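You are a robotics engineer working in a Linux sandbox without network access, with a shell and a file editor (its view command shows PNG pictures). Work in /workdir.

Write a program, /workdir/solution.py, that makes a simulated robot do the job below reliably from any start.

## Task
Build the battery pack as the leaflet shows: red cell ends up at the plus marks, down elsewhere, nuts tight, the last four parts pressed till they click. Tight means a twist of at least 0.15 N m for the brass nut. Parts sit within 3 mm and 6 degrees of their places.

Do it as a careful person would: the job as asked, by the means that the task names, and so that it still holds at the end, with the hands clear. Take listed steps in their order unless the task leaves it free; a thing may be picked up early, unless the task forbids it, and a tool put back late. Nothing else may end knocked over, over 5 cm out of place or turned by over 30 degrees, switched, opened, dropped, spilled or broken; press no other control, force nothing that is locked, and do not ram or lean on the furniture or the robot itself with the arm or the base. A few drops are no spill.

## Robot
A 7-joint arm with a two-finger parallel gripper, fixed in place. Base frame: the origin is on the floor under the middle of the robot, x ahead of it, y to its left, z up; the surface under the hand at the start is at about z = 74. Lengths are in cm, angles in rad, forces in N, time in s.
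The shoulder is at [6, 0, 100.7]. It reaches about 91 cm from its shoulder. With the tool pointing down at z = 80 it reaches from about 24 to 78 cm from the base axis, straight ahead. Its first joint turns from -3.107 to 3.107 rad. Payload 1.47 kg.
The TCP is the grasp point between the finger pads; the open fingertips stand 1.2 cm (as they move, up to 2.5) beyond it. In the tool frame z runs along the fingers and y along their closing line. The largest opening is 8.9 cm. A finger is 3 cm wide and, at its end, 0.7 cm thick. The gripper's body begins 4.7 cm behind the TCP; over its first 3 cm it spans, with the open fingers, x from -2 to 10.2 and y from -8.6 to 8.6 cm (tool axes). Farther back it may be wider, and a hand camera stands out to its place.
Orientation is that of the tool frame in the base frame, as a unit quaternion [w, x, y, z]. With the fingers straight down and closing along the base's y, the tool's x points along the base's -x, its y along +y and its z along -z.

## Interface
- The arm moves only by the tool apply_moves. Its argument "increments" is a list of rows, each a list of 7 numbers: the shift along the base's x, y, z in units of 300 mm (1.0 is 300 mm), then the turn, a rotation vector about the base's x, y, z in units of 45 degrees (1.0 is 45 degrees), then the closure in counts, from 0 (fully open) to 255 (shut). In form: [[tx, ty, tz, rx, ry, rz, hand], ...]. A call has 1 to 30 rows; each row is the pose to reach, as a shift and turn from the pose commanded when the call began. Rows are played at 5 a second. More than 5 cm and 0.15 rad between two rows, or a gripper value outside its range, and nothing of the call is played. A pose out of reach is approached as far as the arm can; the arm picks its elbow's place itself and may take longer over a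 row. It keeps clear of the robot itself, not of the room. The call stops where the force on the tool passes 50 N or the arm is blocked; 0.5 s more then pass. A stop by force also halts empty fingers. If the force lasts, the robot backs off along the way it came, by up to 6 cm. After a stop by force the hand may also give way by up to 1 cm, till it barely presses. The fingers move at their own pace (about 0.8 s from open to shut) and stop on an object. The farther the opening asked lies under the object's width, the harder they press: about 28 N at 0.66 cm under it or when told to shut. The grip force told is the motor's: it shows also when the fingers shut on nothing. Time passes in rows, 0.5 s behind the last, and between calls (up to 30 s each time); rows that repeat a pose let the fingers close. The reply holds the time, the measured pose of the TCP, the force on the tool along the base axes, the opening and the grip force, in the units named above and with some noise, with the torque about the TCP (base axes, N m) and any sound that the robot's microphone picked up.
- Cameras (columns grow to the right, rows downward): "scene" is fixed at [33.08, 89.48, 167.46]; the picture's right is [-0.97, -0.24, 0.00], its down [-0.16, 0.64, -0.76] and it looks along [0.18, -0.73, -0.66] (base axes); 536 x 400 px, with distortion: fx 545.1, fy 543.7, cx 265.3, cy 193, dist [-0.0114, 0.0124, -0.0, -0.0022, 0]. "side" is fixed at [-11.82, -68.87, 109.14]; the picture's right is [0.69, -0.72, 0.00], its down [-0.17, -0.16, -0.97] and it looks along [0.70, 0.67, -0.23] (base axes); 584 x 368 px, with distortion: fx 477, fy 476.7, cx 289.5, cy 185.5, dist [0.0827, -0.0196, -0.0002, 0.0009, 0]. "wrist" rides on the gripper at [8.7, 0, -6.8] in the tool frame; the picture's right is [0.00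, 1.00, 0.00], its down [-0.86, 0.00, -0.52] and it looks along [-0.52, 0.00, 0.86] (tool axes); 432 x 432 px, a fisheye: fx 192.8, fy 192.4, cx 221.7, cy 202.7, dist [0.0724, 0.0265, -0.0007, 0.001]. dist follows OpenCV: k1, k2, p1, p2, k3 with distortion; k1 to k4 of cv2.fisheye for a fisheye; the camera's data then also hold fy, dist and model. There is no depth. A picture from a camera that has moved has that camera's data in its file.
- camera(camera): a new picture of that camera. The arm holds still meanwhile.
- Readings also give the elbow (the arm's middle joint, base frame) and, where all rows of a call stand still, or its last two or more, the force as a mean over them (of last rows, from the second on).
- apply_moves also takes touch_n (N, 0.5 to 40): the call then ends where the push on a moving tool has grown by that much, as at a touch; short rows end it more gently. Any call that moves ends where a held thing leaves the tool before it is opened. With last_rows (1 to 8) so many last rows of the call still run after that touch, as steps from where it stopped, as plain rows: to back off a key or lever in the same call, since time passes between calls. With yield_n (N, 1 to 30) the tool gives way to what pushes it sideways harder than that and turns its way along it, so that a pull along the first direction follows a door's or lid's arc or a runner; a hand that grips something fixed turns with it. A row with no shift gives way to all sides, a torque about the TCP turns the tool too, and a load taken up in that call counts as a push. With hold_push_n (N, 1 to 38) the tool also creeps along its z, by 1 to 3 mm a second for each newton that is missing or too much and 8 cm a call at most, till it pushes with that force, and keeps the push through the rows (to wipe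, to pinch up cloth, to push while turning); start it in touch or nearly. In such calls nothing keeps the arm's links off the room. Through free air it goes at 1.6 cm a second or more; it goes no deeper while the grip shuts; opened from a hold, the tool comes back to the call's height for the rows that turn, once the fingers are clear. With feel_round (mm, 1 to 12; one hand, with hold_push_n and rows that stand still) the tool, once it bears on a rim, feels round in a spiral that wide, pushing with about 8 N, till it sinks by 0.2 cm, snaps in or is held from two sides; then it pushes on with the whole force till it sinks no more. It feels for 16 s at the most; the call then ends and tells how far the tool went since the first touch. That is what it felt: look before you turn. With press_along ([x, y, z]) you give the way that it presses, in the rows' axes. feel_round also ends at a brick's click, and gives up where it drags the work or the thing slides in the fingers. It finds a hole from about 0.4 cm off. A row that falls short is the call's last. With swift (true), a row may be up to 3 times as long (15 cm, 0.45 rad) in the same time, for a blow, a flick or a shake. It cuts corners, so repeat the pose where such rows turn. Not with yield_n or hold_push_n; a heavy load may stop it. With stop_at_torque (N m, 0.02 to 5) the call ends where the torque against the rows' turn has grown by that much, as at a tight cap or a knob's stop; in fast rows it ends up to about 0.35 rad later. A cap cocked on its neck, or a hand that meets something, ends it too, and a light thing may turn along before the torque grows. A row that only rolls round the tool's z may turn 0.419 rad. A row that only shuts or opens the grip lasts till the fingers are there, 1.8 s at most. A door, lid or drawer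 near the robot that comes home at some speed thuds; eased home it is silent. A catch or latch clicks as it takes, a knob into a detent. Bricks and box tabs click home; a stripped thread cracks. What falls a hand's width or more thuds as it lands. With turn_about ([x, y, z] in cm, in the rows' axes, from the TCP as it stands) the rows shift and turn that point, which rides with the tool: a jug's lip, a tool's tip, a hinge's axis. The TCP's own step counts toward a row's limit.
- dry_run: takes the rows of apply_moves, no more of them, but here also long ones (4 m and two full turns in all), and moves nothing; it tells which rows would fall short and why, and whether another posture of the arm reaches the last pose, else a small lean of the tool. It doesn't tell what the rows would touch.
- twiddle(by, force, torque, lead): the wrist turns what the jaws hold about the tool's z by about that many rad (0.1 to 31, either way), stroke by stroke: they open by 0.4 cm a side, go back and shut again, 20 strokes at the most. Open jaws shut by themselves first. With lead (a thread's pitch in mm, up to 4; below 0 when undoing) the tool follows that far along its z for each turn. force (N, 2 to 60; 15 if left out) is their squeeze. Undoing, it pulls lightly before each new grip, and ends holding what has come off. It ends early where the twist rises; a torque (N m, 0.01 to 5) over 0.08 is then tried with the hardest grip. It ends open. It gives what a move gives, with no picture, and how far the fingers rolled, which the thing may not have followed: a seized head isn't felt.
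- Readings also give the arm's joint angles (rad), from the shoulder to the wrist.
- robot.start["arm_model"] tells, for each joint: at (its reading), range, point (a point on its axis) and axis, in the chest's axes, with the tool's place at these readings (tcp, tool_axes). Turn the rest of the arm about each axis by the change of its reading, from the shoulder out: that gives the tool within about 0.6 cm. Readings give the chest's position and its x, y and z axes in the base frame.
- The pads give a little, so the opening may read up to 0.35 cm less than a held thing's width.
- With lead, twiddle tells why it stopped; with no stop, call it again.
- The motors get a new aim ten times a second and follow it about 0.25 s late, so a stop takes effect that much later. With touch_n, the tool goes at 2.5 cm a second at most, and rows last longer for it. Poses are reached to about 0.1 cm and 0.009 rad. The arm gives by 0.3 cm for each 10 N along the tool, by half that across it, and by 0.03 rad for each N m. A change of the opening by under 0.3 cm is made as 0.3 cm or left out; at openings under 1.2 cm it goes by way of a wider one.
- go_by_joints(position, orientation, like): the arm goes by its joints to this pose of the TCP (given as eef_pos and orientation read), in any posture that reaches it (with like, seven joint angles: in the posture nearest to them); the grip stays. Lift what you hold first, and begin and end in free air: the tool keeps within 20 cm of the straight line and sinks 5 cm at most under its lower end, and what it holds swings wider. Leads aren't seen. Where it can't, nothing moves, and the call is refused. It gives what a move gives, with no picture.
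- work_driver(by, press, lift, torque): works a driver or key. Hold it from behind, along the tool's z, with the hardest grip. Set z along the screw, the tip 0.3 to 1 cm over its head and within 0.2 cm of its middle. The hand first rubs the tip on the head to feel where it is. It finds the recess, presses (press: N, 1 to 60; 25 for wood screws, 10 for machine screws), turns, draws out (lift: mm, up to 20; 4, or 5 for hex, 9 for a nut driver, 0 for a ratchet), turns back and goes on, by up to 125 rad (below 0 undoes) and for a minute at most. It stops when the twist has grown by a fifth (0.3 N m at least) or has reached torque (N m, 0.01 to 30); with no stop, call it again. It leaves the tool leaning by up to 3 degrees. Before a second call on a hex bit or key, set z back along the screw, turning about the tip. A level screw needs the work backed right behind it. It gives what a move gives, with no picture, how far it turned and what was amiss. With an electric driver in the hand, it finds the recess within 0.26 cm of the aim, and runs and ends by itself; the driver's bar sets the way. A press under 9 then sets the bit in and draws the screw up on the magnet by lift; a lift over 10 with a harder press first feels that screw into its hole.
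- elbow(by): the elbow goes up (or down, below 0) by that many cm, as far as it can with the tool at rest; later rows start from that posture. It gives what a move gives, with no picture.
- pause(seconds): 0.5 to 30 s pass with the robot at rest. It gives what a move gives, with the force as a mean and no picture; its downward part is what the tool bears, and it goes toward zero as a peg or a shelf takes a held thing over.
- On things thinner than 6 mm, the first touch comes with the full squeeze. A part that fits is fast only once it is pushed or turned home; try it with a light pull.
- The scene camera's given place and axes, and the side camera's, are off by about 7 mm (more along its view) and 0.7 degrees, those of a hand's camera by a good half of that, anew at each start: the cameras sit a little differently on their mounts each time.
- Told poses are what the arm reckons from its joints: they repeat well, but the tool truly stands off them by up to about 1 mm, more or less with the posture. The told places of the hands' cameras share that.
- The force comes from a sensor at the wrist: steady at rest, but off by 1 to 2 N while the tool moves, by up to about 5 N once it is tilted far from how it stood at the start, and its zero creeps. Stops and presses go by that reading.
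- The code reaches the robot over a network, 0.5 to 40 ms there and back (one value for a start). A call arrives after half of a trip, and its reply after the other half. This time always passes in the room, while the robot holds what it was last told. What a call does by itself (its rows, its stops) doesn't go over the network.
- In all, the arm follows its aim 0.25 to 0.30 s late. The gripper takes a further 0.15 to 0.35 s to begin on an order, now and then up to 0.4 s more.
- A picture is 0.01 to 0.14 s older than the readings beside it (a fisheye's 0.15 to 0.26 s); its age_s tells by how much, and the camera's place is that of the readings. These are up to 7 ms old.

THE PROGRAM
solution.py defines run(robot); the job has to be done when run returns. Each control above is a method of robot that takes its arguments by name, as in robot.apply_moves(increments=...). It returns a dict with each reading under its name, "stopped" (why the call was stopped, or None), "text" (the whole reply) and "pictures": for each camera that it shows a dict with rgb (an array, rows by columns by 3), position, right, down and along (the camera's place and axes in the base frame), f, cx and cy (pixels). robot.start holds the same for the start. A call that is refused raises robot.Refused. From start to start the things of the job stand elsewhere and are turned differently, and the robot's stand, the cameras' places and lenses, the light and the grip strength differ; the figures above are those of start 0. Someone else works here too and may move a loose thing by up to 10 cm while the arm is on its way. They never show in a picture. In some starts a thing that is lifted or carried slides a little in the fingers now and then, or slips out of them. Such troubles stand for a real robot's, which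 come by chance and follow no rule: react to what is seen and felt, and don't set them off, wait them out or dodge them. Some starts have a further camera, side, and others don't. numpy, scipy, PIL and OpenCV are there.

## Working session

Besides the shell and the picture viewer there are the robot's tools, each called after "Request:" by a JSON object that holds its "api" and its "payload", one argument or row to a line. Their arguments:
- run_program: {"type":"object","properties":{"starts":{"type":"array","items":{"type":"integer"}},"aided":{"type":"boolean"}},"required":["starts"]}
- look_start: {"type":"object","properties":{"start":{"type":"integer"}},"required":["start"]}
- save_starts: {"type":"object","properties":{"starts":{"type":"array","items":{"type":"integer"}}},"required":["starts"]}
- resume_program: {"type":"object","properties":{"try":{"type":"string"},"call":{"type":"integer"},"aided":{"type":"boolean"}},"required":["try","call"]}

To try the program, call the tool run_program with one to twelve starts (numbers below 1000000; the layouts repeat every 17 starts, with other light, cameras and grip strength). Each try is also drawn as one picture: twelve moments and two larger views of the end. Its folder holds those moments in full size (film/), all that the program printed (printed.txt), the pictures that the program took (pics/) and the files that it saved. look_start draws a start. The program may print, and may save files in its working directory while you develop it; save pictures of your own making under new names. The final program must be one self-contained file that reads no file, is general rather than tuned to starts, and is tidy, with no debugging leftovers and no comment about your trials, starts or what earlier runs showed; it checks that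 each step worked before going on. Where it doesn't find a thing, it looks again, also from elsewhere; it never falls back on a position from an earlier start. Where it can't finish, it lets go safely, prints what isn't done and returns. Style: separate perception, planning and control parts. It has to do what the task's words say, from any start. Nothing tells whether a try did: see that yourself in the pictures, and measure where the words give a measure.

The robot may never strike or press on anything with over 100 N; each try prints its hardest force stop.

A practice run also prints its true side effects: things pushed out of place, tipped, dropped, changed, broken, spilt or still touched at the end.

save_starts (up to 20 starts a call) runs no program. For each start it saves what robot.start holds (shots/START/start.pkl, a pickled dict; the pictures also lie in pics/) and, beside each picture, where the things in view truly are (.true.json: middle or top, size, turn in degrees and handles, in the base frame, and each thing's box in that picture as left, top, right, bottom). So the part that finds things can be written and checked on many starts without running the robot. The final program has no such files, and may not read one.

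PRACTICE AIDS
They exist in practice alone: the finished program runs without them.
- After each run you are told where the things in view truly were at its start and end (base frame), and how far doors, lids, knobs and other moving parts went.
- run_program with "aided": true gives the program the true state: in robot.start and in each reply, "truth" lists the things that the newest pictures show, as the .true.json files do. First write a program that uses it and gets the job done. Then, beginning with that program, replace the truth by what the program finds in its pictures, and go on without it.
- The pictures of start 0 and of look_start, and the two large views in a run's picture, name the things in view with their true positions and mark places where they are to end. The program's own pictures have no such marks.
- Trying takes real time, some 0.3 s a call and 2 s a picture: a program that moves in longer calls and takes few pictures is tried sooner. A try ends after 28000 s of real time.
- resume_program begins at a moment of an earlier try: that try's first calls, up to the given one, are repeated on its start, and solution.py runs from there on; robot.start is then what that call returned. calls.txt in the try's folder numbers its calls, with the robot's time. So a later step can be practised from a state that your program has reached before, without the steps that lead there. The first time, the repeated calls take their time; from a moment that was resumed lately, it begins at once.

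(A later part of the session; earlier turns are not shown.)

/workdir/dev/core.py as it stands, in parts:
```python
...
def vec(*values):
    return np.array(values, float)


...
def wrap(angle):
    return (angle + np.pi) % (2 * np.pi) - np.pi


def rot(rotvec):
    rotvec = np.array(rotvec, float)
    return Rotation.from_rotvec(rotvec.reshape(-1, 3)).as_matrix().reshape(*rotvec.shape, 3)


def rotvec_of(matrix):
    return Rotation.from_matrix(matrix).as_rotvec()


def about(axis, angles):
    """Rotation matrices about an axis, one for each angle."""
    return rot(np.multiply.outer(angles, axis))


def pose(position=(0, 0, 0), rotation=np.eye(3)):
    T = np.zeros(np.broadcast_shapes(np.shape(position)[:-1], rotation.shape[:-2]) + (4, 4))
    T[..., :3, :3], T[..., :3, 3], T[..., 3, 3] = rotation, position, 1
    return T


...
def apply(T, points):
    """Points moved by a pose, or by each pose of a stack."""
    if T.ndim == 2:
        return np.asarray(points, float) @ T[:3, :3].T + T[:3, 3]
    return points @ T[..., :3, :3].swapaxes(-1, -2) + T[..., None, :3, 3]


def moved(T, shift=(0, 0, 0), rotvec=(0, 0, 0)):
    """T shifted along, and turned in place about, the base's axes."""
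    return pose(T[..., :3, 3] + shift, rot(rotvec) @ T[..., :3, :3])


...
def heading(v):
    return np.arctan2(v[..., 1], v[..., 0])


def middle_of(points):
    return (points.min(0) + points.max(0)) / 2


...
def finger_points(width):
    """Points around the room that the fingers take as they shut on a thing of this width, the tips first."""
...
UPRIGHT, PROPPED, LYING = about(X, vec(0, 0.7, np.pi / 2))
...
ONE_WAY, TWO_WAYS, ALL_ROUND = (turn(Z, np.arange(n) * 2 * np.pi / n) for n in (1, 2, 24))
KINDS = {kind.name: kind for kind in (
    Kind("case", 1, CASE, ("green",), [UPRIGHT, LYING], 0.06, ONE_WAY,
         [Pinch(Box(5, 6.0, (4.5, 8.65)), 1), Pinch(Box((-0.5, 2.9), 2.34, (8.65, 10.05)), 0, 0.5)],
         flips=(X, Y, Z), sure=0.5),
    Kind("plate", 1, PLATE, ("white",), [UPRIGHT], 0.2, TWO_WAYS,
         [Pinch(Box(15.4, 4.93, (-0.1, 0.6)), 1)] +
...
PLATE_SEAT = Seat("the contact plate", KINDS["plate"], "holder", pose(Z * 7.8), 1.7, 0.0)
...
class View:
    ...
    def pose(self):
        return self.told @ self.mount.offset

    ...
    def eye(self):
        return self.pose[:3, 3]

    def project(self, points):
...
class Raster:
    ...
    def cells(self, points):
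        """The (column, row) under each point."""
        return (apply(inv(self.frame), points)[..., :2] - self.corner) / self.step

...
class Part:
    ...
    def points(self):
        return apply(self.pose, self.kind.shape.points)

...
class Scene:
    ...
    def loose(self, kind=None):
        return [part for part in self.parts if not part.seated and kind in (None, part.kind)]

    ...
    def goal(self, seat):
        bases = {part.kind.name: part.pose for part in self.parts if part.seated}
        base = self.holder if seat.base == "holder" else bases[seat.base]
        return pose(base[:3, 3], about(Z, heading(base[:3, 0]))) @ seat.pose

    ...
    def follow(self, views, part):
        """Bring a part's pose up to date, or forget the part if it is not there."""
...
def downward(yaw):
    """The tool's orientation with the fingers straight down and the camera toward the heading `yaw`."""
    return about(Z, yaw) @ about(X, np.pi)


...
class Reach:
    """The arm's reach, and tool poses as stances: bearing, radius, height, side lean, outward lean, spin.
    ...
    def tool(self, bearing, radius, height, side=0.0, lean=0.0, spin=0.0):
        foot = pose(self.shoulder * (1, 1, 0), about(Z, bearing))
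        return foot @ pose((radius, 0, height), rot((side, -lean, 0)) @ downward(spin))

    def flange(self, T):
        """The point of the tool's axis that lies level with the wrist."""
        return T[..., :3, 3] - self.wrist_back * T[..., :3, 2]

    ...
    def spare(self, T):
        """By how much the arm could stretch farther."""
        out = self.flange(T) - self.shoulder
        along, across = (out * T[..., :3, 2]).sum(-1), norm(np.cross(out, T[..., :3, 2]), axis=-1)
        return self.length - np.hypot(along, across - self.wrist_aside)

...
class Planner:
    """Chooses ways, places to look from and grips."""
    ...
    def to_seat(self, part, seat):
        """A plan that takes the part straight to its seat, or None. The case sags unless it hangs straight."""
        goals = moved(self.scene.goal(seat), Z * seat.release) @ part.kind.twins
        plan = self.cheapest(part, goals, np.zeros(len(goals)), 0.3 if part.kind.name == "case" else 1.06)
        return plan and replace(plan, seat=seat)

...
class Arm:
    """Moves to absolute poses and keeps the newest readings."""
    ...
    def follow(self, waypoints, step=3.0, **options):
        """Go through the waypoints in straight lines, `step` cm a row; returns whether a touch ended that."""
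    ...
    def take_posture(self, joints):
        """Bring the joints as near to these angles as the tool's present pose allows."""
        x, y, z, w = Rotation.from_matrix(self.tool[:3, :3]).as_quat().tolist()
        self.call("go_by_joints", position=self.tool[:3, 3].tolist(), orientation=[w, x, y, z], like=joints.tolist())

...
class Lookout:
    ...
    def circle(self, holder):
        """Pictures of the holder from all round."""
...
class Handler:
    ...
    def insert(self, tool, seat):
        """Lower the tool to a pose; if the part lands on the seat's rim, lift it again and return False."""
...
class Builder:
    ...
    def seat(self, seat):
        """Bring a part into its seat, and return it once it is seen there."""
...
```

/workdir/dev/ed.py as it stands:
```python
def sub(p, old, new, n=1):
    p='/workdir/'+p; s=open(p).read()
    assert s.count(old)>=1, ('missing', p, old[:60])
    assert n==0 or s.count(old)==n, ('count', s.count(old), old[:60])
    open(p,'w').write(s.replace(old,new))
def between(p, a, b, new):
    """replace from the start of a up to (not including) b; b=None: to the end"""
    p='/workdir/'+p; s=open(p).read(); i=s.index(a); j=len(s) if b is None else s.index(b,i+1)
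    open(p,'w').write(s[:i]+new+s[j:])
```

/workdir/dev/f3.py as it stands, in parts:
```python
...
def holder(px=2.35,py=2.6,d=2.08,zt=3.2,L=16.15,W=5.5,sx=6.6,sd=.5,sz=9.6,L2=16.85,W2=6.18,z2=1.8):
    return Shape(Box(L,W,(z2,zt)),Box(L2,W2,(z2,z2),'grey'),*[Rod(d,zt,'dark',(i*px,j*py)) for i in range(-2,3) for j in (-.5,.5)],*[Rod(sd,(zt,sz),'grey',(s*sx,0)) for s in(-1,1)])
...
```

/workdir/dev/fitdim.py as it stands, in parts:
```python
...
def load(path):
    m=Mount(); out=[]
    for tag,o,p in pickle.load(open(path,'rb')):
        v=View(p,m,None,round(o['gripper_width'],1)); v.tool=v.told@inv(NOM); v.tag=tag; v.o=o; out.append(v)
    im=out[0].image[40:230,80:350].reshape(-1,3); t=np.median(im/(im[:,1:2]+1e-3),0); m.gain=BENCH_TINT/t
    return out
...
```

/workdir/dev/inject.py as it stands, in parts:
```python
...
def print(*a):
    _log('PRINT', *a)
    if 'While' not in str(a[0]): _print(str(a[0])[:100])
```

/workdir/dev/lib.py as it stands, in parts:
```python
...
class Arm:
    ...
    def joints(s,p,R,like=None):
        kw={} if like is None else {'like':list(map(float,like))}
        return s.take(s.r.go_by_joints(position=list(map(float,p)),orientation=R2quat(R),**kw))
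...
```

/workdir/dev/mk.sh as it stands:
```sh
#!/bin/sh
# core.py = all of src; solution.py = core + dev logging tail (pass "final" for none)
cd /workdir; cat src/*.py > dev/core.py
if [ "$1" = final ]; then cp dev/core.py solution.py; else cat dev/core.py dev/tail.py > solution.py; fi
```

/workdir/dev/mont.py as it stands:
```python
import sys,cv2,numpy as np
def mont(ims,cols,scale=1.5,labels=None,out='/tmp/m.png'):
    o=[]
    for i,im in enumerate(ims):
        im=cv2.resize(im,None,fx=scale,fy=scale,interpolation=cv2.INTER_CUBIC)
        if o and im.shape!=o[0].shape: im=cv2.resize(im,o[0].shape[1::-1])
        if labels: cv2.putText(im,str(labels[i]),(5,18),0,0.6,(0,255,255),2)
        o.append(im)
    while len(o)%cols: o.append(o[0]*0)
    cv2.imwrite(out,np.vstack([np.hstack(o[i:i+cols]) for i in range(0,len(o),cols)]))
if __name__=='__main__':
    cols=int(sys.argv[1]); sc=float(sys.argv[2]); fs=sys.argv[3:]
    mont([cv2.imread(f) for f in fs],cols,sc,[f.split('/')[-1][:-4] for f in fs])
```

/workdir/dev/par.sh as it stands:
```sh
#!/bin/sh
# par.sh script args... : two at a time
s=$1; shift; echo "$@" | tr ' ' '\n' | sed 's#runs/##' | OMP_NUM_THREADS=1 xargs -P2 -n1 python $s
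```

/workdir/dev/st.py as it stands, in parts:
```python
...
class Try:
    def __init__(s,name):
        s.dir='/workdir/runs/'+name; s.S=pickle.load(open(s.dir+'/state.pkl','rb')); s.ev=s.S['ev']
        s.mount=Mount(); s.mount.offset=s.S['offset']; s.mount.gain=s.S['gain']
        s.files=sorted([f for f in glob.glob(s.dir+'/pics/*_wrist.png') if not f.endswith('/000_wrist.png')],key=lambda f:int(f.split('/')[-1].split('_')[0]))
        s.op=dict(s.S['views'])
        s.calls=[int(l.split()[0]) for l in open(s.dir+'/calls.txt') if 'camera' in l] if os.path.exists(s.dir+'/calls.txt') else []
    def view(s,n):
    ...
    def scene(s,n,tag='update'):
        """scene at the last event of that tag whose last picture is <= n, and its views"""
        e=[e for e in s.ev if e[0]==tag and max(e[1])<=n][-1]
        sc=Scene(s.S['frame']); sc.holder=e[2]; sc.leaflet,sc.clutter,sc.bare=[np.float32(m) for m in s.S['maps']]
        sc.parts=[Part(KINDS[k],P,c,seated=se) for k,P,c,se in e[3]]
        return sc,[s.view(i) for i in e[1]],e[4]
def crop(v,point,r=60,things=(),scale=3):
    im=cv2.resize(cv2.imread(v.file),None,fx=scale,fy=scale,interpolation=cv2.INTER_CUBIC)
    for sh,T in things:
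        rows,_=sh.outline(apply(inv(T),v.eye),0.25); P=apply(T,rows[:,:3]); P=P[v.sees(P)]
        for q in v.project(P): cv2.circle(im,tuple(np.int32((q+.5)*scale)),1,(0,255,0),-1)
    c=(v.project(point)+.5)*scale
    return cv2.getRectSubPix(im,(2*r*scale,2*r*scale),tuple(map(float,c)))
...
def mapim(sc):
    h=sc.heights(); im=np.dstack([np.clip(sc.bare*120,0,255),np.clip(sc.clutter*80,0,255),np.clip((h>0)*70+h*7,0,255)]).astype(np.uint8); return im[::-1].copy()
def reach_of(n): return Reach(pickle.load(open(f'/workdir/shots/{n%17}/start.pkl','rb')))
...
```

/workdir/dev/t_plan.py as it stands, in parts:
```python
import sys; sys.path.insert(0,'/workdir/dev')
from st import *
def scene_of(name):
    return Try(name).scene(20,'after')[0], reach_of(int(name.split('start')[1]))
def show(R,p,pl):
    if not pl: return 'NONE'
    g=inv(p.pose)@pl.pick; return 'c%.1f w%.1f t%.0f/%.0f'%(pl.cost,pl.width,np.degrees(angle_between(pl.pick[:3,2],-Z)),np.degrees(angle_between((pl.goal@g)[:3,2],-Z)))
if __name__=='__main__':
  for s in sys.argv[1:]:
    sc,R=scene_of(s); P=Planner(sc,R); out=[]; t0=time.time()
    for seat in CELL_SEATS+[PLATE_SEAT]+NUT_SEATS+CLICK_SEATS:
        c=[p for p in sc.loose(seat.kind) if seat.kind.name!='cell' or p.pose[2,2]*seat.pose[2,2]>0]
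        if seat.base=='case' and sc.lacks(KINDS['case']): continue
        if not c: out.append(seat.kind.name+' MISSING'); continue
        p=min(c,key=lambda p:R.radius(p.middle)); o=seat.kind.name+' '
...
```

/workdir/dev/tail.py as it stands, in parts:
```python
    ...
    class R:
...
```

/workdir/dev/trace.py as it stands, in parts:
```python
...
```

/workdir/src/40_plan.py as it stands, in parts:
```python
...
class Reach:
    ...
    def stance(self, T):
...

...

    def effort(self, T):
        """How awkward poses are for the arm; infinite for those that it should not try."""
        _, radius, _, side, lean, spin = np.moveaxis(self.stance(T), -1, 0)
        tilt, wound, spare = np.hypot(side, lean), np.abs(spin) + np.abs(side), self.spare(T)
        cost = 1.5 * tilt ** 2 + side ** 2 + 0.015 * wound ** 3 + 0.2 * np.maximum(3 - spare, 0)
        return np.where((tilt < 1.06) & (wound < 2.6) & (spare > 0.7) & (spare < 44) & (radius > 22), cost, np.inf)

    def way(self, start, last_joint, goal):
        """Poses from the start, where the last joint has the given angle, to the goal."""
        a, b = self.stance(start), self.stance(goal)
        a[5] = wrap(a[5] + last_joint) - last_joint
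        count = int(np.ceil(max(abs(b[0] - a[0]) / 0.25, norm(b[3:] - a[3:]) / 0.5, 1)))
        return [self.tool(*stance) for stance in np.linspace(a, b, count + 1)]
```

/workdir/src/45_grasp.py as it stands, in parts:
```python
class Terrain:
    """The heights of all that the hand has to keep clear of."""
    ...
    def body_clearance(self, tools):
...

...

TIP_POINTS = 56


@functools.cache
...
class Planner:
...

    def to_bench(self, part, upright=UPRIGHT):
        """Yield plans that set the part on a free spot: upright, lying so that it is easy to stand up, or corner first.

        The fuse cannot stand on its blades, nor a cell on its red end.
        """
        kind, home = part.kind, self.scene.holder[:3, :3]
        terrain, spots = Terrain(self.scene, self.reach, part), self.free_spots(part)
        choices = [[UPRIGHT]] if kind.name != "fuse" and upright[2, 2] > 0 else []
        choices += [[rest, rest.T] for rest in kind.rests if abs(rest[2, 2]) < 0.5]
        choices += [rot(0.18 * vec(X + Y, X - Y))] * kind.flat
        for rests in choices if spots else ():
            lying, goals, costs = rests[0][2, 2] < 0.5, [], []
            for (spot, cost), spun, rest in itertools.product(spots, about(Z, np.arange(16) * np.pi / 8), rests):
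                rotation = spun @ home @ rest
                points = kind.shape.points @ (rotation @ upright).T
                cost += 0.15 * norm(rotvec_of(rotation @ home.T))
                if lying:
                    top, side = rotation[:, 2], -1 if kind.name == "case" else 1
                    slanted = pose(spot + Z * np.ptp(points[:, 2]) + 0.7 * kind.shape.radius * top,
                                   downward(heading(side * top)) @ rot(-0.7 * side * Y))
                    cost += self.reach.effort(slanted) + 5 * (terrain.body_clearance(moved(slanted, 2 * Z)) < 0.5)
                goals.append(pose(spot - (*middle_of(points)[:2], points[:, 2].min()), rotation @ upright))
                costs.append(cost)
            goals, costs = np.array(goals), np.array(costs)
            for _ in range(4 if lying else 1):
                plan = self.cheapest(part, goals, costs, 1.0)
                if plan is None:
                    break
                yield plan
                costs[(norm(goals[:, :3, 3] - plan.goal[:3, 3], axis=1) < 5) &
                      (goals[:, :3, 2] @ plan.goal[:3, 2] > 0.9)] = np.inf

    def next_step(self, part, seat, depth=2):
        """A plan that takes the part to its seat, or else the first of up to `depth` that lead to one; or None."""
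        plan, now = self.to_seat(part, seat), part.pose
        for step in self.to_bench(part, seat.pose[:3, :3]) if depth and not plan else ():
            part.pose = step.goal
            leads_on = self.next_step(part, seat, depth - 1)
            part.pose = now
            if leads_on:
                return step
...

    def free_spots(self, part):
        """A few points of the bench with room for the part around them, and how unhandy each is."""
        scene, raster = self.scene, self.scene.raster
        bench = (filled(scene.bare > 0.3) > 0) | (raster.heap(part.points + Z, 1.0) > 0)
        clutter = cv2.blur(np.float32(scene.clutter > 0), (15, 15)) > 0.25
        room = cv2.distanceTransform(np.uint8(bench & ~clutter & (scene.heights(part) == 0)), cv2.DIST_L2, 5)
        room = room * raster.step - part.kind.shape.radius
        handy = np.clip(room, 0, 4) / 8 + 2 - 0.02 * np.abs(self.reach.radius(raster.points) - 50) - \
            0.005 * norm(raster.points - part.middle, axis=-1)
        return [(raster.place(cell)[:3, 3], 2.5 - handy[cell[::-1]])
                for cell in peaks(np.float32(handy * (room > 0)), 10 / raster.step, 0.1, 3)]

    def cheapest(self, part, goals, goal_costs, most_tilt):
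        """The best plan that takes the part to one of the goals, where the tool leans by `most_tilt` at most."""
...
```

```bash
cd /workdir && cat > /tmp/a.py <<'EOF'
import sys; sys.path.insert(0,'/workdir/dev')
from t_plan import *
t=Try('037_start94'); ims=[]; R=reach_of(94)
for n in (111,118):
    sc,views,tr=t.scene(n,'after'); p=sc.loose(KINDS['plate'])[0]
    pl=Planner(sc,R).to_seat(p,PLATE_SEAT); print(show(R,p,pl),(inv(p.pose)@pl.pick)[:3,3], p.points[:,2].min())
    im=crop(views[1],p.middle,105,[],2); c=(views[1].project(p.middle)+.5)*2-210
    for q in views[1].project(apply(pl.pick,finger_points(pl.width)[:56])): cv2.circle(im,tuple(np.int32((q+.5)*2-c)),1,(0,0,255),-1)
    ims.append(im)
    c=t.calls[n]; print(''.join(open(t.dir+'/calls.txt').readlines()[c-1:c+5]).replace('\n',';'))
m=mapim(sc); c=sc.raster.cells(p.middle); ims.append(cv2.resize(cv2.getRectSubPix(m,(140,140),(float(c[0]),float(m.shape[0]-c[1]))),None,fx=3,fy=3,interpolation=0))
mont(ims,3,1)
EOF
python /tmp/a.py
```

```text
c2.8 w0.6 t12/8 [-3.3   0.29  3.35] 74.00422335521482
455 809.5 s camera;456 812.0 s apply_moves;457 813.4 s apply_moves;458 814.5 s apply_moves;459 815.6 s apply_moves;460 819.8 s apply_moves;
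c1.4 w4.9 t5/0 [-0.   0.   2.5] 74.0085310393053
483 861.6 s camera;484 864.5 s apply_moves;485 865.2 s apply_moves;486 866.4 s apply_moves;487 868.8 s apply_moves;488 869.9 s pause;
```

View /tmp/m.png

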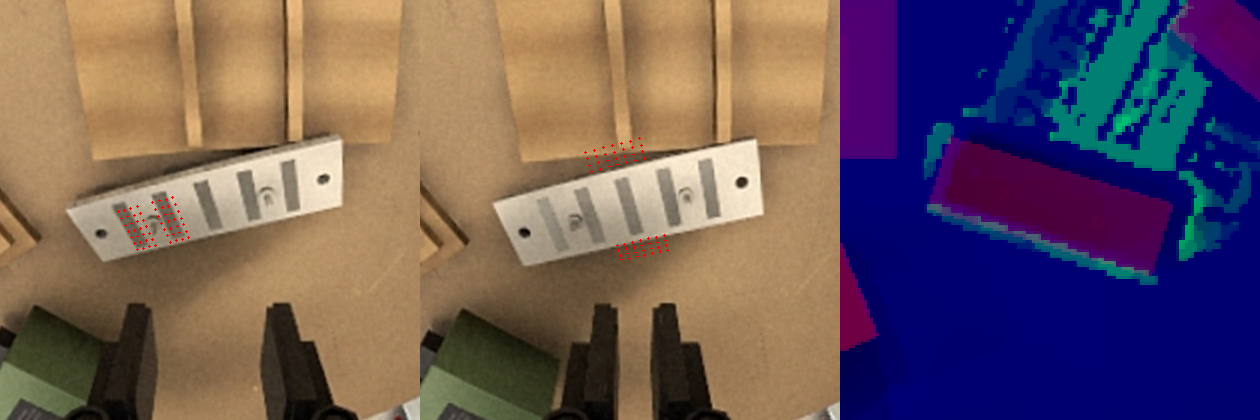

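```bash
cd /workdir && cat dev/core.py > solution.py && cat >> solution.py <<'EOF'

def run(robot):
    np.set_printoptions(precision=2, suppress=True, linewidth=200)
    arm = Arm(robot); arm.closure = 255
    f = open('log.txt', 'w')
    def say(*a): print(*a, file=f, flush=True)
    play = arm.call
    def call(c, **k):
        r = play(c, **k); say(c, r['time_s'], arm.tool[:3, 3], arm.joints, r['elbow'], r['stopped'], [l[50:100] for l in r['text'].split('\n') if 'short' in l]); return r
    arm.call = call
    T = arm.tool
    def down():
        for dz in (6, 4, 2, 0, -1, -2, -2.5): arm.follow([moved(T, Z * dz)], 0.5)
    try:
        arm.call('elbow', by=15); arm.follow([moved(T, -Z * 1)], .5); arm.follow([moved(T, -Z * 2)], .1)
    except Trouble as t: say(t)
    try:
        arm.follow([moved(T, Z * 8)], 2)
        j = arm.joints.copy(); j[[0, 2]] = wrap(j[[0, 2]] + np.pi); j[1] *= -1
        arm.take_posture(j); down()
    except Trouble as t: say(t)
EOF
```

```text
(no output)
```

Request:
{"api": "resume_program", "payload": {
  "try": "037_start86",
  "call": 912,
  "aided": true
}}

```text
start 86: the program ran to its end; ended at 1919 s after 5 calls; force stops 0; side effects: pack fuse is still touched; picture: runs/039_start86/film.png
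truly, at the start (base frame, cm): battery cell middle [38.4, -31.9, 77.2], turned -127.0 degrees; battery cell middle [32.3, -51.7, 77.8], turned 0.0 degrees; battery cell middle [32.3, -56.1, 77.8], turned 0.0 degrees; battery cell middle [36.7, -51.7, 77.8], turned 0.0 degrees; battery cell middle [48.6, -55.3, 77.2], turned -51.0 degrees; battery cell middle [31.7, -69.6, 77.2], turned -123.0 degrees; battery cell middle [36.7, -64.9, 77.8], turned 0.0 degrees; battery cell middle [25.3, -42.4, 77.2], turned 1.0 degrees; battery cell middle [32.3, -60.5, 77.8], turned 0.0 degrees; battery cell middle [45.1, -62.4, 77.2], turned -141.0 degrees; contact plate middle [-13.9, -43.4, 74.8], turned 119.0 degrees; brass nut middle [24.3, -67.1, 74.7], turned -69.0 degrees; brass nut middle [25.6, -58.0, 74.7], turned -32.0 degrees; circuit board middle [-2.7, -69.5, 75.2], turned 169.0 degrees; pack case middle [7.2, -39.3, 77.0], turned 1.0 degrees; blade fuse middle [26.9, -36.3, 74.4], turned -61.0 degrees
truly, at the end (base frame, cm): pack case middle [13.0, -52.6, 81.0], turned 180.0 degrees; blade fuse middle [18.1, -52.5, 97.2], turned 0.0 degrees; terminal guard middle [11.8, -52.6, 85.5], turned -180.0 degrees; cell holder middle [13.0, -52.6, 79.2], turned 180.0 degrees; slotted block middle [10.0, -64.6, 74.8], turned -180.0 degrees; drilled block middle [34.4, -56.0, 75.2], turned -180.0 degrees; battery pack leaflet middle [15.3, -83.5, 87.3], turned -180.0 degrees; ribbed rest middle [-10.7, -63.1, 74.8], turned -179.0 degrees
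```

```bash
cd /workdir && cat $(ls -d runs/* | tail -1)/log.txt | cut -c1-220
```

```text
elbow 1913.4 [ 18.07 -49.96  90.6 ] [-3.06 -0.87  1.66  2.68 -0.37 -0.74  1.13] [29.0, -3.29, 119.2] None []
apply_moves 1914.5 [ 18.07 -49.85  89.94] [-3.06 -0.95  1.64  2.67 -0.45 -0.78  1.25] [30.5, -3.41, 117.32] None ['w 3 (row 3: joint 1 at its end (1 is at the should']
apply_moves 1917.1 [ 18.16 -49.58  89.06] [-3.06 -1.14  1.6   2.65 -0.56 -0.84  1.49] [32.99, -3.01, 112.81] None ['w 10 (row 10: joint 1 at its end (1 is at the shou']
apply_moves 1918.7 [ 18.06 -49.94  98.56] [-2.89 -0.87  1.26  2.58 -0.94 -0.64  1.52] [27.89, 0.52, 120.88] None []
go_by_joints was refused: it found no way there; nothing moved
```

```bash
cd /workdir && cat > dev/fk.py <<'EOF'
import sys; sys.path.insert(0,'/workdir/dev')
from st import *
s=pickle.load(open('/workdir/shots/1/start.pkl','rb')); m=s['arm_model']; R=Reach(s)
def fk(j):
    T=np.eye(4); pts=[]
    for p,a,q0,q in zip(np.array(m['point']),np.array(m['axis']),m['at'],j):
        pts.append(apply(T,p)); T=T@pose(p,rot(a*(q-q0)))@pose(-p)
    B=pose(s['chest position'])
    return B@T@pose(m['tcp'],np.array(m['tool_axes']).T),apply(B,np.array(pts))
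if __name__=='__main__':
  for j in ([-3.06,-0.87,1.66,2.68,-0.37,-0.74,1.13],[-2.56,-0.35,1.37,2.69,0.34,-0.44,0.17],[-2.82,-0.76,1.26,2.62,-0.81,-0.56,1.33],[-3.06,-1.14,1.6,2.65,-0.56,-0.84,1.49]):
    T,p=fk(j); print(T[:3,3],R.spare(T),R.length-norm(p[5]-p[1]),p[3],p[5],R.flange(T))
EOF
python dev/fk.py; grep -h -A4 "transfer fuse" runs/035*/log.txt runs/037*/log.txt | grep -h "transfer fuse\|unwound" | cut -c1-100
```

```text
[ 17.96 -50.13  90.77] 37.96779291158593 37.35162306636303 [ 29.05  -3.37 119.22] [ 11.38 -26.99 100.16] [ 18.27 -28.65 102.91]
[ 17.74 -49.83  98.41] 38.02931895291482 37.6406446444209 [ 16.4    0.67 128.56] [ 16.9 -24.7 104.3] [ 18.22 -28.47 110.76]
[ 18.18 -49.81  98.53] 38.01326401791076 35.63378980654129 [ 25.63   1.26 123.03] [ 10.89 -27.51 109.32] [ 18.3  -28.39 110.78]
[ 18.27 -49.65  89.12] 38.04756631873257 36.48972344930169 [ 33.03  -3.07 112.78] [ 11.15 -27.92 101.09] [ 18.72 -28.34 101.54]
1994 #200 transfer fuse c3.4 w2.9 tilt 38/53 to [57.6   2.95 85.22] real 1502
2035 #202   unwound [ 0.19  0.04 -0.14] [ 0.19  0.04 -0.14]
1892 #192 transfer fuse c3.5 w2.9 tilt 38/52 to [57.53 17.93 85.07] real 1467
2094 #215 transfer fuse c3.4 w2.9 tilt 38/52 to [57.52 -2.03 85.24] real 1538
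2135 #217   unwound [-0.58  0.05  0.56] [-0.29  0.04  0.25]
1974 #206 transfer fuse c3.3 w2.9 tilt 60/30 to [57.66  2.94 85.19] real 1484
2044 #214 transfer fuse c3.4 w2.9 tilt 38/53 to [57.64 12.97 85.23] real 1533
2036 #209 transfer fuse c3.4 w2.9 tilt 37/53 to [62.5  -1.87 85.23] real 1534
2081 #211   unwound [-0.95  0.42  1.11] [-0.01  0.22 -0.03]
1941 #202 transfer fuse c3.4 w2.9 tilt 38/52 to [62.55 -2.17 85.2 ] real 1880
1984 #204   unwound [ 0.61  0.28 -0.76] [-0.03  0.21 -0.01]
2117 #225 transfer fuse c3.5 w2.9 tilt 38/52 to [57.61 18.01 85.24] real 2014
1888 #194 transfer fuse c3.4 w2.9 tilt 38/52 to [57.55  2.96 85.19] real 1898
1928 #196   unwound [ 0.28  0.04 -0.22] [ 0.28  0.04 -0.22]
2168 #223 transfer fuse c3.6 w2.9 tilt 38/52 to [62.61 -1.95 85.26] real 2114
2210 #225   unwound [ 0.95  0.5  -1.26] [-0.04  0.21  0.01]
1891 #193 transfer fuse c4.2 w2.9 tilt 30/60 to [ 17.98 -52.55  85.22] real 1875
2033 #208 transfer fuse c3.4 w2.9 tilt 38/53 to [62.56 -1.95 85.19] real 2003
2075 #210   unwound [ 0.4   0.24 -0.5 ] [-0.03  0.21 -0.01]
2097 #224 transfer fuse c3.4 w2.9 tilt 38/52 to [57.48 -1.87 85.25] real 2010
1832 #185 transfer fuse c3.7 w2.9 tilt 38/53 to [57.58 17.89 85.15] real 1793
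1980 #203 transfer fuse c4.0 w2.9 tilt 30/60 to [57.59 13.07 85.21] real 1969
```

```bash
cd /workdir
cat > /tmp/e.py <<'EOF'
import sys; sys.path.insert(0,'dev')
from ed import *
between('src/40_plan.py','    def effort(self, T):','    def way(','''    def effort(self, T):
        """How awkward poses are for the arm; infinite for those that it should not try.

        When folded tight it swings its elbow out, for which the first joint has room only straight ahead.
        """
        bearing, radius, _, side, lean, spin = np.moveaxis(self.stance(T), -1, 0)
        tilt, wound, spare = np.hypot(side, lean), np.abs(spin) + np.abs(side), self.spare(T)
        cost = 1.5 * tilt ** 2 + side ** 2 + 0.015 * wound ** 3 + 0.25 * np.abs(spare - np.clip(spare, 3, 34))
        tightest = np.where(np.abs(bearing) < 0.6, 43, 37)
        possible = (tilt < 1.06) & (wound < 2.6) & (spare > 0.7) & (spare < tightest) & (radius > 20)
        return np.where(possible, cost, np.inf)

''')
sub('dev/t_plan.py',"""return 'c%.1f w%.1f t%.0f/%.0f'%(""","""return 'c%.1f w%.1f t%.0f/%.0f s%.0f/%.0f'%(""")
sub('dev/t_plan.py',"""[:3,2],-Z)))
""","""[:3,2],-Z)),R.spare(pl.pick),R.spare(pl.goal@g))
""")
EOF
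python /tmp/e.py; sh dev/mk.sh; sh dev/par.sh dev/t_plan.py runs/037_start{72,73,85,86,88,91,93,94,95,101} runs/035_start{70,75,79,80,82} runs/031_start{47,49} 2>&1 | cut -c1-250
```

```text
Traceback (most recent call last):
  File "/workdir/dev/t_plan.py", line 10, in <module>
    sc,R=scene_of(s); P=Planner(sc,R); out=[]; t0=time.time()
         ~~~~~~~~^^^
  File "/workdir/dev/t_plan.py", line 4, in scene_of
    return Try(name).scene(20,'after')[0], reach_of(int(name.split('start')[1]))
           ~~~~~~~~~~~~~~~^^^^^^^^^^^^
  File "/workdir/dev/st.py", line 18, in scene
    e=[e for e in s.ev if e[0]==tag and max(e[1])<=n][-1]
      ~~~~~~~~~~~~~~~~~~~~~~~~~~~~~~~~~~~~~~~~~~~~~~~^^^^
IndexError: list index out of range
Traceback (most recent call last):
  File "/workdir/dev/t_plan.py", line 10, in <module>
    sc,R=scene_of(s); P=Planner(sc,R); out=[]; t0=time.time()
         ~~~~~~~~^^^
  File "/workdir/dev/t_plan.py", line 4, in scene_of
    return Try(name).scene(20,'after')[0], reach_of(int(name.split('start')[1]))
           ~~~~~~~~~~~~~~~^^^^^^^^^^^^
  File "/workdir/dev/st.py", line 18, in scene
    e=[e for e in s.ev if e[0]==tag and max(e[1])<=n][-1]
      ~~~~~~~~~~~~~~~~~~~~~~~~~~~~~~~~~~~~~~~~~~~~~~~^^^^
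IndexError: list index out of range
Traceback (most recent call last):
Traceback (most recent call last):
  File "/workdir/dev/t_plan.py", line 10, in <module>
    sc,R=scene_of(s); P=Planner(sc,R); out=[]; t0=time.time()
         ~~~~~~~~^^^
  File "/workdir/dev/t_plan.py", line 10, in <module>
    sc,R=scene_of(s); P=Planner(sc,R); out=[]; t0=time.time()
         ~~~~~~~~^^^
  File "/workdir/dev/t_plan.py", line 4, in scene_of
    return Try(name).scene(20,'after')[0], reach_of(int(name.split('start')[1]))
           ~~~~~~~~~~~~~~~^^^^^^^^^^^^
  File "/workdir/dev/st.py", line 18, in scene
    e=[e for e in s.ev if e[0]==tag and max(e[1])<=n][-1]
      ~~~~~~~~~~~~~~~~~~~~~~~~~~~~~~~~~~~~~~~~~~~~~~~^^^^
  File "/workdir/dev/t_plan.py", line 4, in scene_of
    return Try(name).scene(20,'after')[0], reach_of(int(name.split('start')[1]))
           ~~~~~~~~~~~~~~~^^^^^^^^^^^^
IndexError: list index out of range
  File "/workdir/dev/st.py", line 18, in scene
    e=[e for e in s.ev if e[0]==tag and max(e[1])<=n][-1]
      ~~~~~~~~~~~~~~~~~~~~~~~~~~~~~~~~~~~~~~~~~~~~~~~^^^^
IndexError: list index out of range
Traceback (most recent call last):
  File "/workdir/dev/t_plan.py", line 10, in <module>
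    sc,R=scene_of(s); P=Planner(sc,R); out=[]; t0=time.time()
         ~~~~~~~~^^^
  File "/workdir/dev/t_plan.py", line 4, in scene_of
    return Try(name).scene(20,'after')[0], reach_of(int(name.split('start')[1]))
           ~~~~~~~~~~~~~~~^^^^^^^^^^^^
  File "/workdir/dev/st.py", line 18, in scene
    e=[e for e in s.ev if e[0]==tag and max(e[1])<=n][-1]
      ~~~~~~~~~~~~~~~~~~~~~~~~~~~~~~~~~~~~~~~~~~~~~~~^^^^
IndexError: list index out of range
Traceback (most recent call last):
  File "/workdir/dev/t_plan.py", line 10, in <module>
    sc,R=scene_of(s); P=Planner(sc,R); out=[]; t0=time.time()
         ~~~~~~~~^^^
  File "/workdir/dev/t_plan.py", line 4, in scene_of
    return Try(name).scene(20,'after')[0], reach_of(int(name.split('start')[1]))
           ~~~~~~~~~~~~~~~^^^^^^^^^^^^
  File "/workdir/dev/st.py", line 18, in scene
    e=[e for e in s.ev if e[0]==tag and max(e[1])<=n][-1]
      ~~~~~~~~~~~~~~~~~~~~~~~~~~~~~~~~~~~~~~~~~~~~~~~^^^^
IndexError: list index out of range
Traceback (most recent call last):
  File "/workdir/dev/t_plan.py", line 10, in <module>
    sc,R=scene_of(s); P=Planner(sc,R); out=[]; t0=time.time()
         ~~~~~~~~^^^
  File "/workdir/dev/t_plan.py", line 4, in scene_of
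    return Try(name).scene(20,'after')[0], reach_of(int(name.split('start')[1]))
           ~~~~~~~~~~~~~~~^^^^^^^^^^^^
  File "/workdir/dev/st.py", line 18, in scene
    e=[e for e in s.ev if e[0]==tag and max(e[1])<=n][-1]
      ~~~~~~~~~~~~~~~~~~~~~~~~~~~~~~~~~~~~~~~~~~~~~~~^^^^
IndexError: list index out of range
Traceback (most recent call last):
  File "/workdir/dev/t_plan.py", line 10, in <module>
    sc,R=scene_of(s); P=Planner(sc,R); out=[]; t0=time.time()
         ~~~~~~~~^^^
  File "/workdir/dev/t_plan.py", line 4, in scene_of
    return Try(name).scene(20,'after')[0], reach_of(int(name.split('start')[1]))
           ~~~~~~~~~~~~~~~^^^^^^^^^^^^
  File "/workdir/dev/st.py", line 18, in scene
    e=[e for e in s.ev if e[0]==tag and max(e[1])<=n][-1]
      ~~~~~~~~~~~~~~~~~~~~~~~~~~~~~~~~~~~~~~~~~~~~~~~^^^^
IndexError: list index out of range
Traceback (most recent call last):
  File "/workdir/dev/t_plan.py", line 10, in <module>
    sc,R=scene_of(s); P=Planner(sc,R); out=[]; t0=time.time()
         ~~~~~~~~^^^
  File "/workdir/dev/t_plan.py", line 4, in scene_of
    return Try(name).scene(20,'after')[0], reach_of(int(name.split('start')[1]))
           ~~~~~~~~~~~~~~~^^^^^^^^^^^^
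  File "/workdir/dev/st.py", line 18, in scene
    e=[e for e in s.ev if e[0]==tag and max(e[1])<=n][-1]
      ~~~~~~~~~~~~~~~~~~~~~~~~~~~~~~~~~~~~~~~~~~~~~~~^^^^
IndexError: list index out of range
Traceback (most recent call last):
  File "/workdir/dev/t_plan.py", line 10, in <module>
    sc,R=scene_of(s); P=Planner(sc,R); out=[]; t0=time.time()
         ~~~~~~~~^^^
  File "/workdir/dev/t_plan.py", line 4, in scene_of
    return Try(name).scene(20,'after')[0], reach_of(int(name.split('start')[1]))
           ~~~~~~~~~~~~~~~^^^^^^^^^^^^
  File "/workdir/dev/st.py", line 18, in scene
    e=[e for e in s.ev if e[0]==tag and max(e[1])<=n][-1]
      ~~~~~~~~~~~~~~~~~~~~~~~~~~~~~~~~~~~~~~~~~~~~~~~^^^^
IndexError: list index out of range
035_start75 19s case stage c4.1 w3.4 t45/45 s6/34 > c0.4 w6.0 t0/0 s21/19; cap c1.8 w4.1 t15/15 s5/25; fuse stage c2.2 w2.9 t8/7 s4/26 > c3.9 w2.9 t38/52 s4/36
035_start70 27s case stage c3.0 w3.4 t7/7 s34/26 > stage c3.9 w3.4 t45/45 s31/3 > c0.4 w6.0 t0/0 s22/20; cap c1.9 w3.1 t7/8 s6/19; fuse stage c2.7 w2.9 t8/8 s4/18 > c4.8 w2.9 t38/52 s4/40
035_start79 16s plate c2.8 w0.6 t7/8 s4/23; case stage c2.7 w3.4 t0/0 s33/27 > stage c4.2 w3.4 t45/45 s35/3 > c0.4 w6.0 t0/0 s22/20; fuse stage c1.3 w2.9 t0/0 s5/22 > c4.9 w2.9 t38/53 s5/40
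035_start80 11s cap c2.3 w4.1 t15/15 s33/26; fuse c3.4 w2.9 t60/30 s19/4
031_start47 19s case stage c3.0 w3.4 t0/0 s29/25 > stage c4.0 w3.4 t45/45 s31/3 > c0.4 w6.0 t0/0 s21/18; fuse c4.4 w2.9 t37/53 s22/36
035_start82 23s case stage c2.9 w3.4 t7/8 s33/25 > stage c3.9 w3.4 t45/45 s33/4 > c0.4 w6.0 t0/0 s22/19; fuse stage c2.6 w2.9 t7/7 s32/26 > c4.4 w2.9 t38/52 s4/38
031_start49 26s case stage c4.5 w3.4 t45/45 s4/32 > c0.4 w6.0 t0/0 s23/14; fuse stage c3.2 w2.9 t15/15 s33/29 > c3.4 w2.9 t37/53 s5/33
```

```bash
cd /workdir && sed -i "s/scene(20,'after')/scene(22,'after')/" dev/t_plan.py && sed -i "s/scene(20/scene(22/g" dev/t_survey.py dev/trace.py; sh dev/par.sh dev/t_plan.py runs/037_start{72,73,85,86,88,91,93,94,95,101} runs/031_start35 runs/029_start1 2>&1 | cut -c1-250 | tail -14
```

```text
037_start73 17s board c2.2 w2.8 t30/30 s3/33; case stage c4.0 w3.4 t38/53 s11/33 > c0.4 w6.0 t0/0 s16/20; fuse stage c2.0 w2.9 t7/7 s5/25 > c4.8 w2.9 t38/53 s4/40
037_start72 48s nut NONE; case stage c2.7 w3.4 t0/0 s18/27 > stage c3.9 w3.4 t45/45 s33/4 > c0.4 w6.0 t0/0 s22/18; fuse stage c2.1 w2.9 t0/0 s28/22 > c3.9 w2.9 t38/52 s4/36
037_start86 41s case stage c2.9 w3.4 t0/0 s28/26 > stage c3.9 w3.4 t45/45 s33/4 > c0.4 w6.0 t0/0 s22/19; fuse NONE
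037_start85 81s board stage c9.5 w3.4 t47/53 s1/34 > c0.3 w2.0 t15/0 s17/14; case stage c4.3 w3.4 t38/53 s32/3 > c0.4 w6.0 t0/0 s22/15; fuse stage c2.0 w2.9 t0/0 s27/23 > c3.8 w2.9 t38/53 s7/35
037_start88 24s board c4.2 w2.0 t39/45 s1/14; case stage c2.4 w3.4 t0/0 s29/22 > stage c3.9 w3.4 t37/53 s30/3 > c0.4 w6.0 t0/0 s26/15; cap c3.8 w3.1 t37/38 s2/15; fuse stage c2.5 w2.9 t0/0 s27/22 > c3.6 w2.9 t38/53 s4/35
037_start91 19s case stage c2.7 w3.4 t8/8 s33/23 > stage c3.9 w3.4 t45/45 s31/3 > c0.4 w6.0 t0/0 s22/20; fuse stage c1.8 w2.9 t0/0 s35/22 > c4.9 w2.9 t38/52 s4/40
037_start93 32s cell c2.4 w1.8 t23/23 s2/24; plate c3.1 w0.6 t9/15 s18/12; cap c1.9 w4.1 t22/22 s33/8; fuse stage c6.5 w2.9 t30/30 s39/14 > c4.3 w2.9 t38/52 s12/36
037_start94 37s plate c1.9 w4.9 t16/0 s22/14; case stage c3.0 w3.4 t0/0 s27/25 > stage c3.9 w3.4 t45/45 s31/3 > c0.4 w6.0 t0/0 s22/15; fuse stage c4.0 w2.9 t23/23 s2/16 > c3.9 w2.9 t38/52 s11/35
037_start101 25s case stage c3.2 w3.4 t8/8 s5/19 > stage c4.0 w3.4 t52/38 s33/4 > c0.4 w6.0 t0/0 s16/15; fuse stage c2.1 w2.9 t0/0 s31/22 > c3.6 w2.9 t38/52 s4/35
037_start95 39s cell c2.1 w1.8 t22/22 s3/25; case stage c3.6 w3.4 t8/8 s37/25 > stage c3.8 w3.4 t45/45 s34/4 > c0.4 w6.0 t0/0 s22/19; fuse stage c6.6 w2.9 t45/45 s2/24 > c4.5 w2.9 t60/30 s22/3
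031_start35 17s case stage c2.9 w3.4 t0/0 s28/26 > stage c3.9 w3.4 t45/45 s33/4 > c0.4 w6.0 t0/0 s22/18; fuse c4.9 w2.9 t38/53 s27/37
029_start1 36s case stage c2.9 w3.4 t0/0 s28/26 > stage c3.9 w3.4 t45/45 s33/4 > c0.4 w6.0 t0/0 s22/19; fuse NONE
```

```bash
cd /workdir && cat > /tmp/e.py <<'EOF'
import sys; sys.path.insert(0,'dev')
from ed import *
between('src/45_grasp.py','    def to_bench(self','    def free_spots(','''    def to_bench(self, part, upright=UPRIGHT):
        """Yield plans that set the part on a free spot: upright, lying in various directions, or corner first.

        The fuse cannot stand on its blades, nor a cell on its red end.
        """
        kind, spots = part.kind, self.free_spots(part)
        choices = [[UPRIGHT]] if kind.name != "fuse" and upright[2, 2] > 0 else []
        choices += [[rest, rest.T] for rest in kind.rests if abs(rest[2, 2]) < 0.5]
        choices += [rot(0.18 * vec(X + Y, X - Y))] * kind.flat
        for rests in choices if spots else ():
            goals, costs = self.bench_goals(part, spots, rests, upright)
            for _ in range(4 if rests[0][2, 2] < 0.5 else 1):
                plan = self.cheapest(part, goals, costs, 1.0)
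                if plan is None:
                    break
                yield plan
                same_spot = norm(goals[:, :3, 3] - plan.goal[:3, 3], axis=1) < 5
                costs += (goals[:, :3, 2] @ plan.goal[:3, 2] > 0.6) * np.where(same_spot, 20, 1.5)

    def bench_goals(self, part, spots, rests, upright):
        """The part's poses on the spots, and their costs; if it lies, a slanted hand should get at its top."""
        terrain, home = Terrain(self.scene, self.reach, part), self.scene.holder[:3, :3]
        goals, costs = [], []
        for (spot, cost), spun, rest in itertools.product(spots, about(Z, np.arange(16) * np.pi / 8), rests):
            rotation = spun @ home @ rest
            points, top = part.kind.shape.points @ (rotation @ upright).T, rotation[:, 2]
            if top[2] < 0.5:
                tools = pose(spot + Z * np.ptp(points[:, 2]) + 0.7 * part.kind.shape.radius * top,
                             downward(heading(top)) @ rot(-0.7 * Y)) @ TWO_WAYS
                cost += min(self.reach.effort(tools) + 5 * (terrain.body_clearance(moved(tools, 2 * Z)) < 0.5))
            goals.append(pose(spot - (*middle_of(points)[:2], points[:, 2].min()), rotation @ upright))
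            costs.append(cost + 0.15 * norm(rotvec_of(rotation @ home.T)))
        return np.array(goals), np.array(costs)

    def next_step(self, part, seat, depth=2):
        """A plan that takes the part to its seat, or else the first of up to `depth` that lead to one; or None."""
        direct, now, options = self.to_seat(part, seat), part.pose, []
        for step in self.to_bench(part, seat.pose[:3, :3]) if depth and not direct else ():
            part.pose = step.goal
            sequel = self.next_step(part, seat, 0 if options and options[0][1].seat else depth - 1)
            part.pose = now
            if sequel:
                options.append((replace(step, cost=step.cost + sequel.cost), sequel))
                if sequel.cost < EASY_COST:
                    break
        return min((step for step, _ in options), key=lambda step: step.cost, default=direct)

''')
sub('src/45_grasp.py','TIP_POINTS = 56\n','TIP_POINTS = 56\nEASY_COST = 4.3             # a plan that costs less is not worth bettering\n')
EOF
python /tmp/e.py; sh dev/mk.sh; sh dev/par.sh dev/t_plan.py runs/037_start{72,73,85,86,88,91,93,94,95,101} runs/035_start{70,75,79,80,82} runs/031_start{47,49} runs/029_start1 2>&1 | cut -c1-250 | tail -20
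```

```text
037_start73 31s board c2.2 w2.8 t30/30 s3/33; case stage c4.5 w3.4 t38/53 s11/33 > c0.4 w6.0 t0/0 s16/20; fuse stage c6.4 w2.9 t7/8 s5/20 > c3.8 w2.9 t60/30 s34/4
037_start72 57s nut NONE; case stage c7.1 w3.4 t0/0 s18/23 > stage c4.8 w3.4 t37/53 s6/30 > c0.4 w6.0 t0/0 s22/18; fuse stage c6.1 w2.9 t0/0 s28/22 > c3.9 w2.9 t38/52 s4/36
037_start86 72s case stage c7.2 w3.4 t0/0 s28/22 > stage c4.6 w3.4 t37/53 s5/33 > c0.4 w6.0 t0/0 s20/19; fuse NONE
037_start85 108s board stage c9.8 w3.4 t47/53 s1/34 > c0.3 w2.0 t15/0 s17/14; case stage c4.7 w3.4 t38/53 s32/3 > c0.4 w6.0 t0/0 s22/15; fuse stage c5.8 w2.9 t0/0 s27/23 > c3.8 w2.9 t38/53 s7/35
037_start88 28s board c4.2 w2.0 t39/45 s1/14; case stage c6.7 w3.4 t0/0 s29/22 > stage c4.3 w3.4 t37/53 s30/3 > c0.4 w6.0 t0/0 s26/15; cap c3.8 w3.1 t37/38 s2/15; fuse stage c6.1 w2.9 t0/0 s27/22 > c3.6 w2.9 t38/53 s4/35
037_start91 39s case stage c7.0 w3.4 t8/8 s33/23 > stage c4.3 w3.4 t45/45 s31/3 > c0.4 w6.0 t0/0 s22/20; fuse stage c5.8 w2.9 t0/0 s35/23 > c4.0 w2.9 t60/30 s36/4
037_start94 82s plate c1.9 w4.9 t16/0 s22/14; case stage c7.3 w3.4 t0/0 s27/25 > stage c4.3 w3.4 t45/45 s31/3 > c0.4 w6.0 t0/0 s22/15; fuse stage c8.2 w2.9 t23/22 s2/29 > c4.2 w2.9 t30/60 s30/35
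037_start93 109s cell c2.4 w1.8 t23/23 s2/24; plate c3.1 w0.6 t9/15 s18/12; cap c1.9 w4.1 t22/22 s33/8; fuse stage c10.9 w2.9 t30/30 s39/14 > c4.3 w2.9 t38/52 s12/36
037_start95 39s cell c2.1 w1.8 t22/22 s3/25; case stage c7.9 w3.4 t8/8 s37/25 > stage c4.3 w3.4 t45/45 s34/4 > c0.4 w6.0 t0/0 s22/19; fuse stage c9.6 w2.9 t45/45 s2/33 > c3.9 w2.9 t60/30 s34/3
037_start101 39s case stage c7.7 w3.4 t8/8 s5/22 > stage c4.6 w3.4 t37/53 s7/30 > c0.5 w6.0 t0/0 s13/15; fuse stage c5.6 w2.9 t0/0 s31/22 > c3.6 w2.9 t38/52 s4/35
035_start75 21s case stage c4.6 w3.4 t45/45 s6/34 > c0.4 w6.0 t0/0 s21/19; cap c1.8 w4.1 t15/15 s5/25; fuse stage c6.2 w2.9 t8/7 s4/26 > c3.9 w2.9 t38/52 s4/36
035_start70 40s case stage c7.3 w3.4 t7/7 s34/26 > stage c4.3 w3.4 t45/45 s31/3 > c0.4 w6.0 t0/0 s22/20; cap c1.9 w3.1 t7/8 s6/19; fuse stage c6.5 w2.9 t8/7 s4/26 > c3.9 w2.9 t60/30 s35/4
035_start79 26s plate c2.8 w0.6 t7/8 s4/23; case stage c7.0 w3.4 t0/0 s33/25 > stage c4.3 w3.4 t52/38 s34/4 > c0.4 w6.0 t0/0 s22/20; fuse stage c5.5 w2.9 t0/0 s5/23 > c3.9 w2.9 t60/30 s35/4
035_start80 13s cap c2.3 w4.1 t15/15 s33/26; fuse c3.4 w2.9 t60/30 s19/4
031_start47 34s case stage c7.3 w3.4 t0/0 s29/19 > stage c4.5 w3.4 t37/53 s7/31 > c0.4 w6.0 t0/0 s13/18; fuse c4.4 w2.9 t37/53 s22/36
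035_start82 63s case stage c7.2 w3.4 t7/8 s33/25 > stage c4.3 w3.4 t45/45 s33/4 > c0.4 w6.0 t0/0 s22/19; fuse stage c6.9 w2.9 t7/8 s32/20 > c4.0 w2.9 t60/30 s35/3
031_start49 28s case stage c4.9 w3.4 t45/45 s4/32 > c0.4 w6.0 t0/0 s23/14; fuse stage c6.7 w2.9 t15/15 s33/29 > c3.4 w2.9 t37/53 s5/33
029_start1 62s case stage c6.9 w3.4 t0/0 s28/22 > stage c4.3 w3.4 t37/53 s5/31 > c0.5 w6.0 t0/0 s14/19; fuse NONE
```

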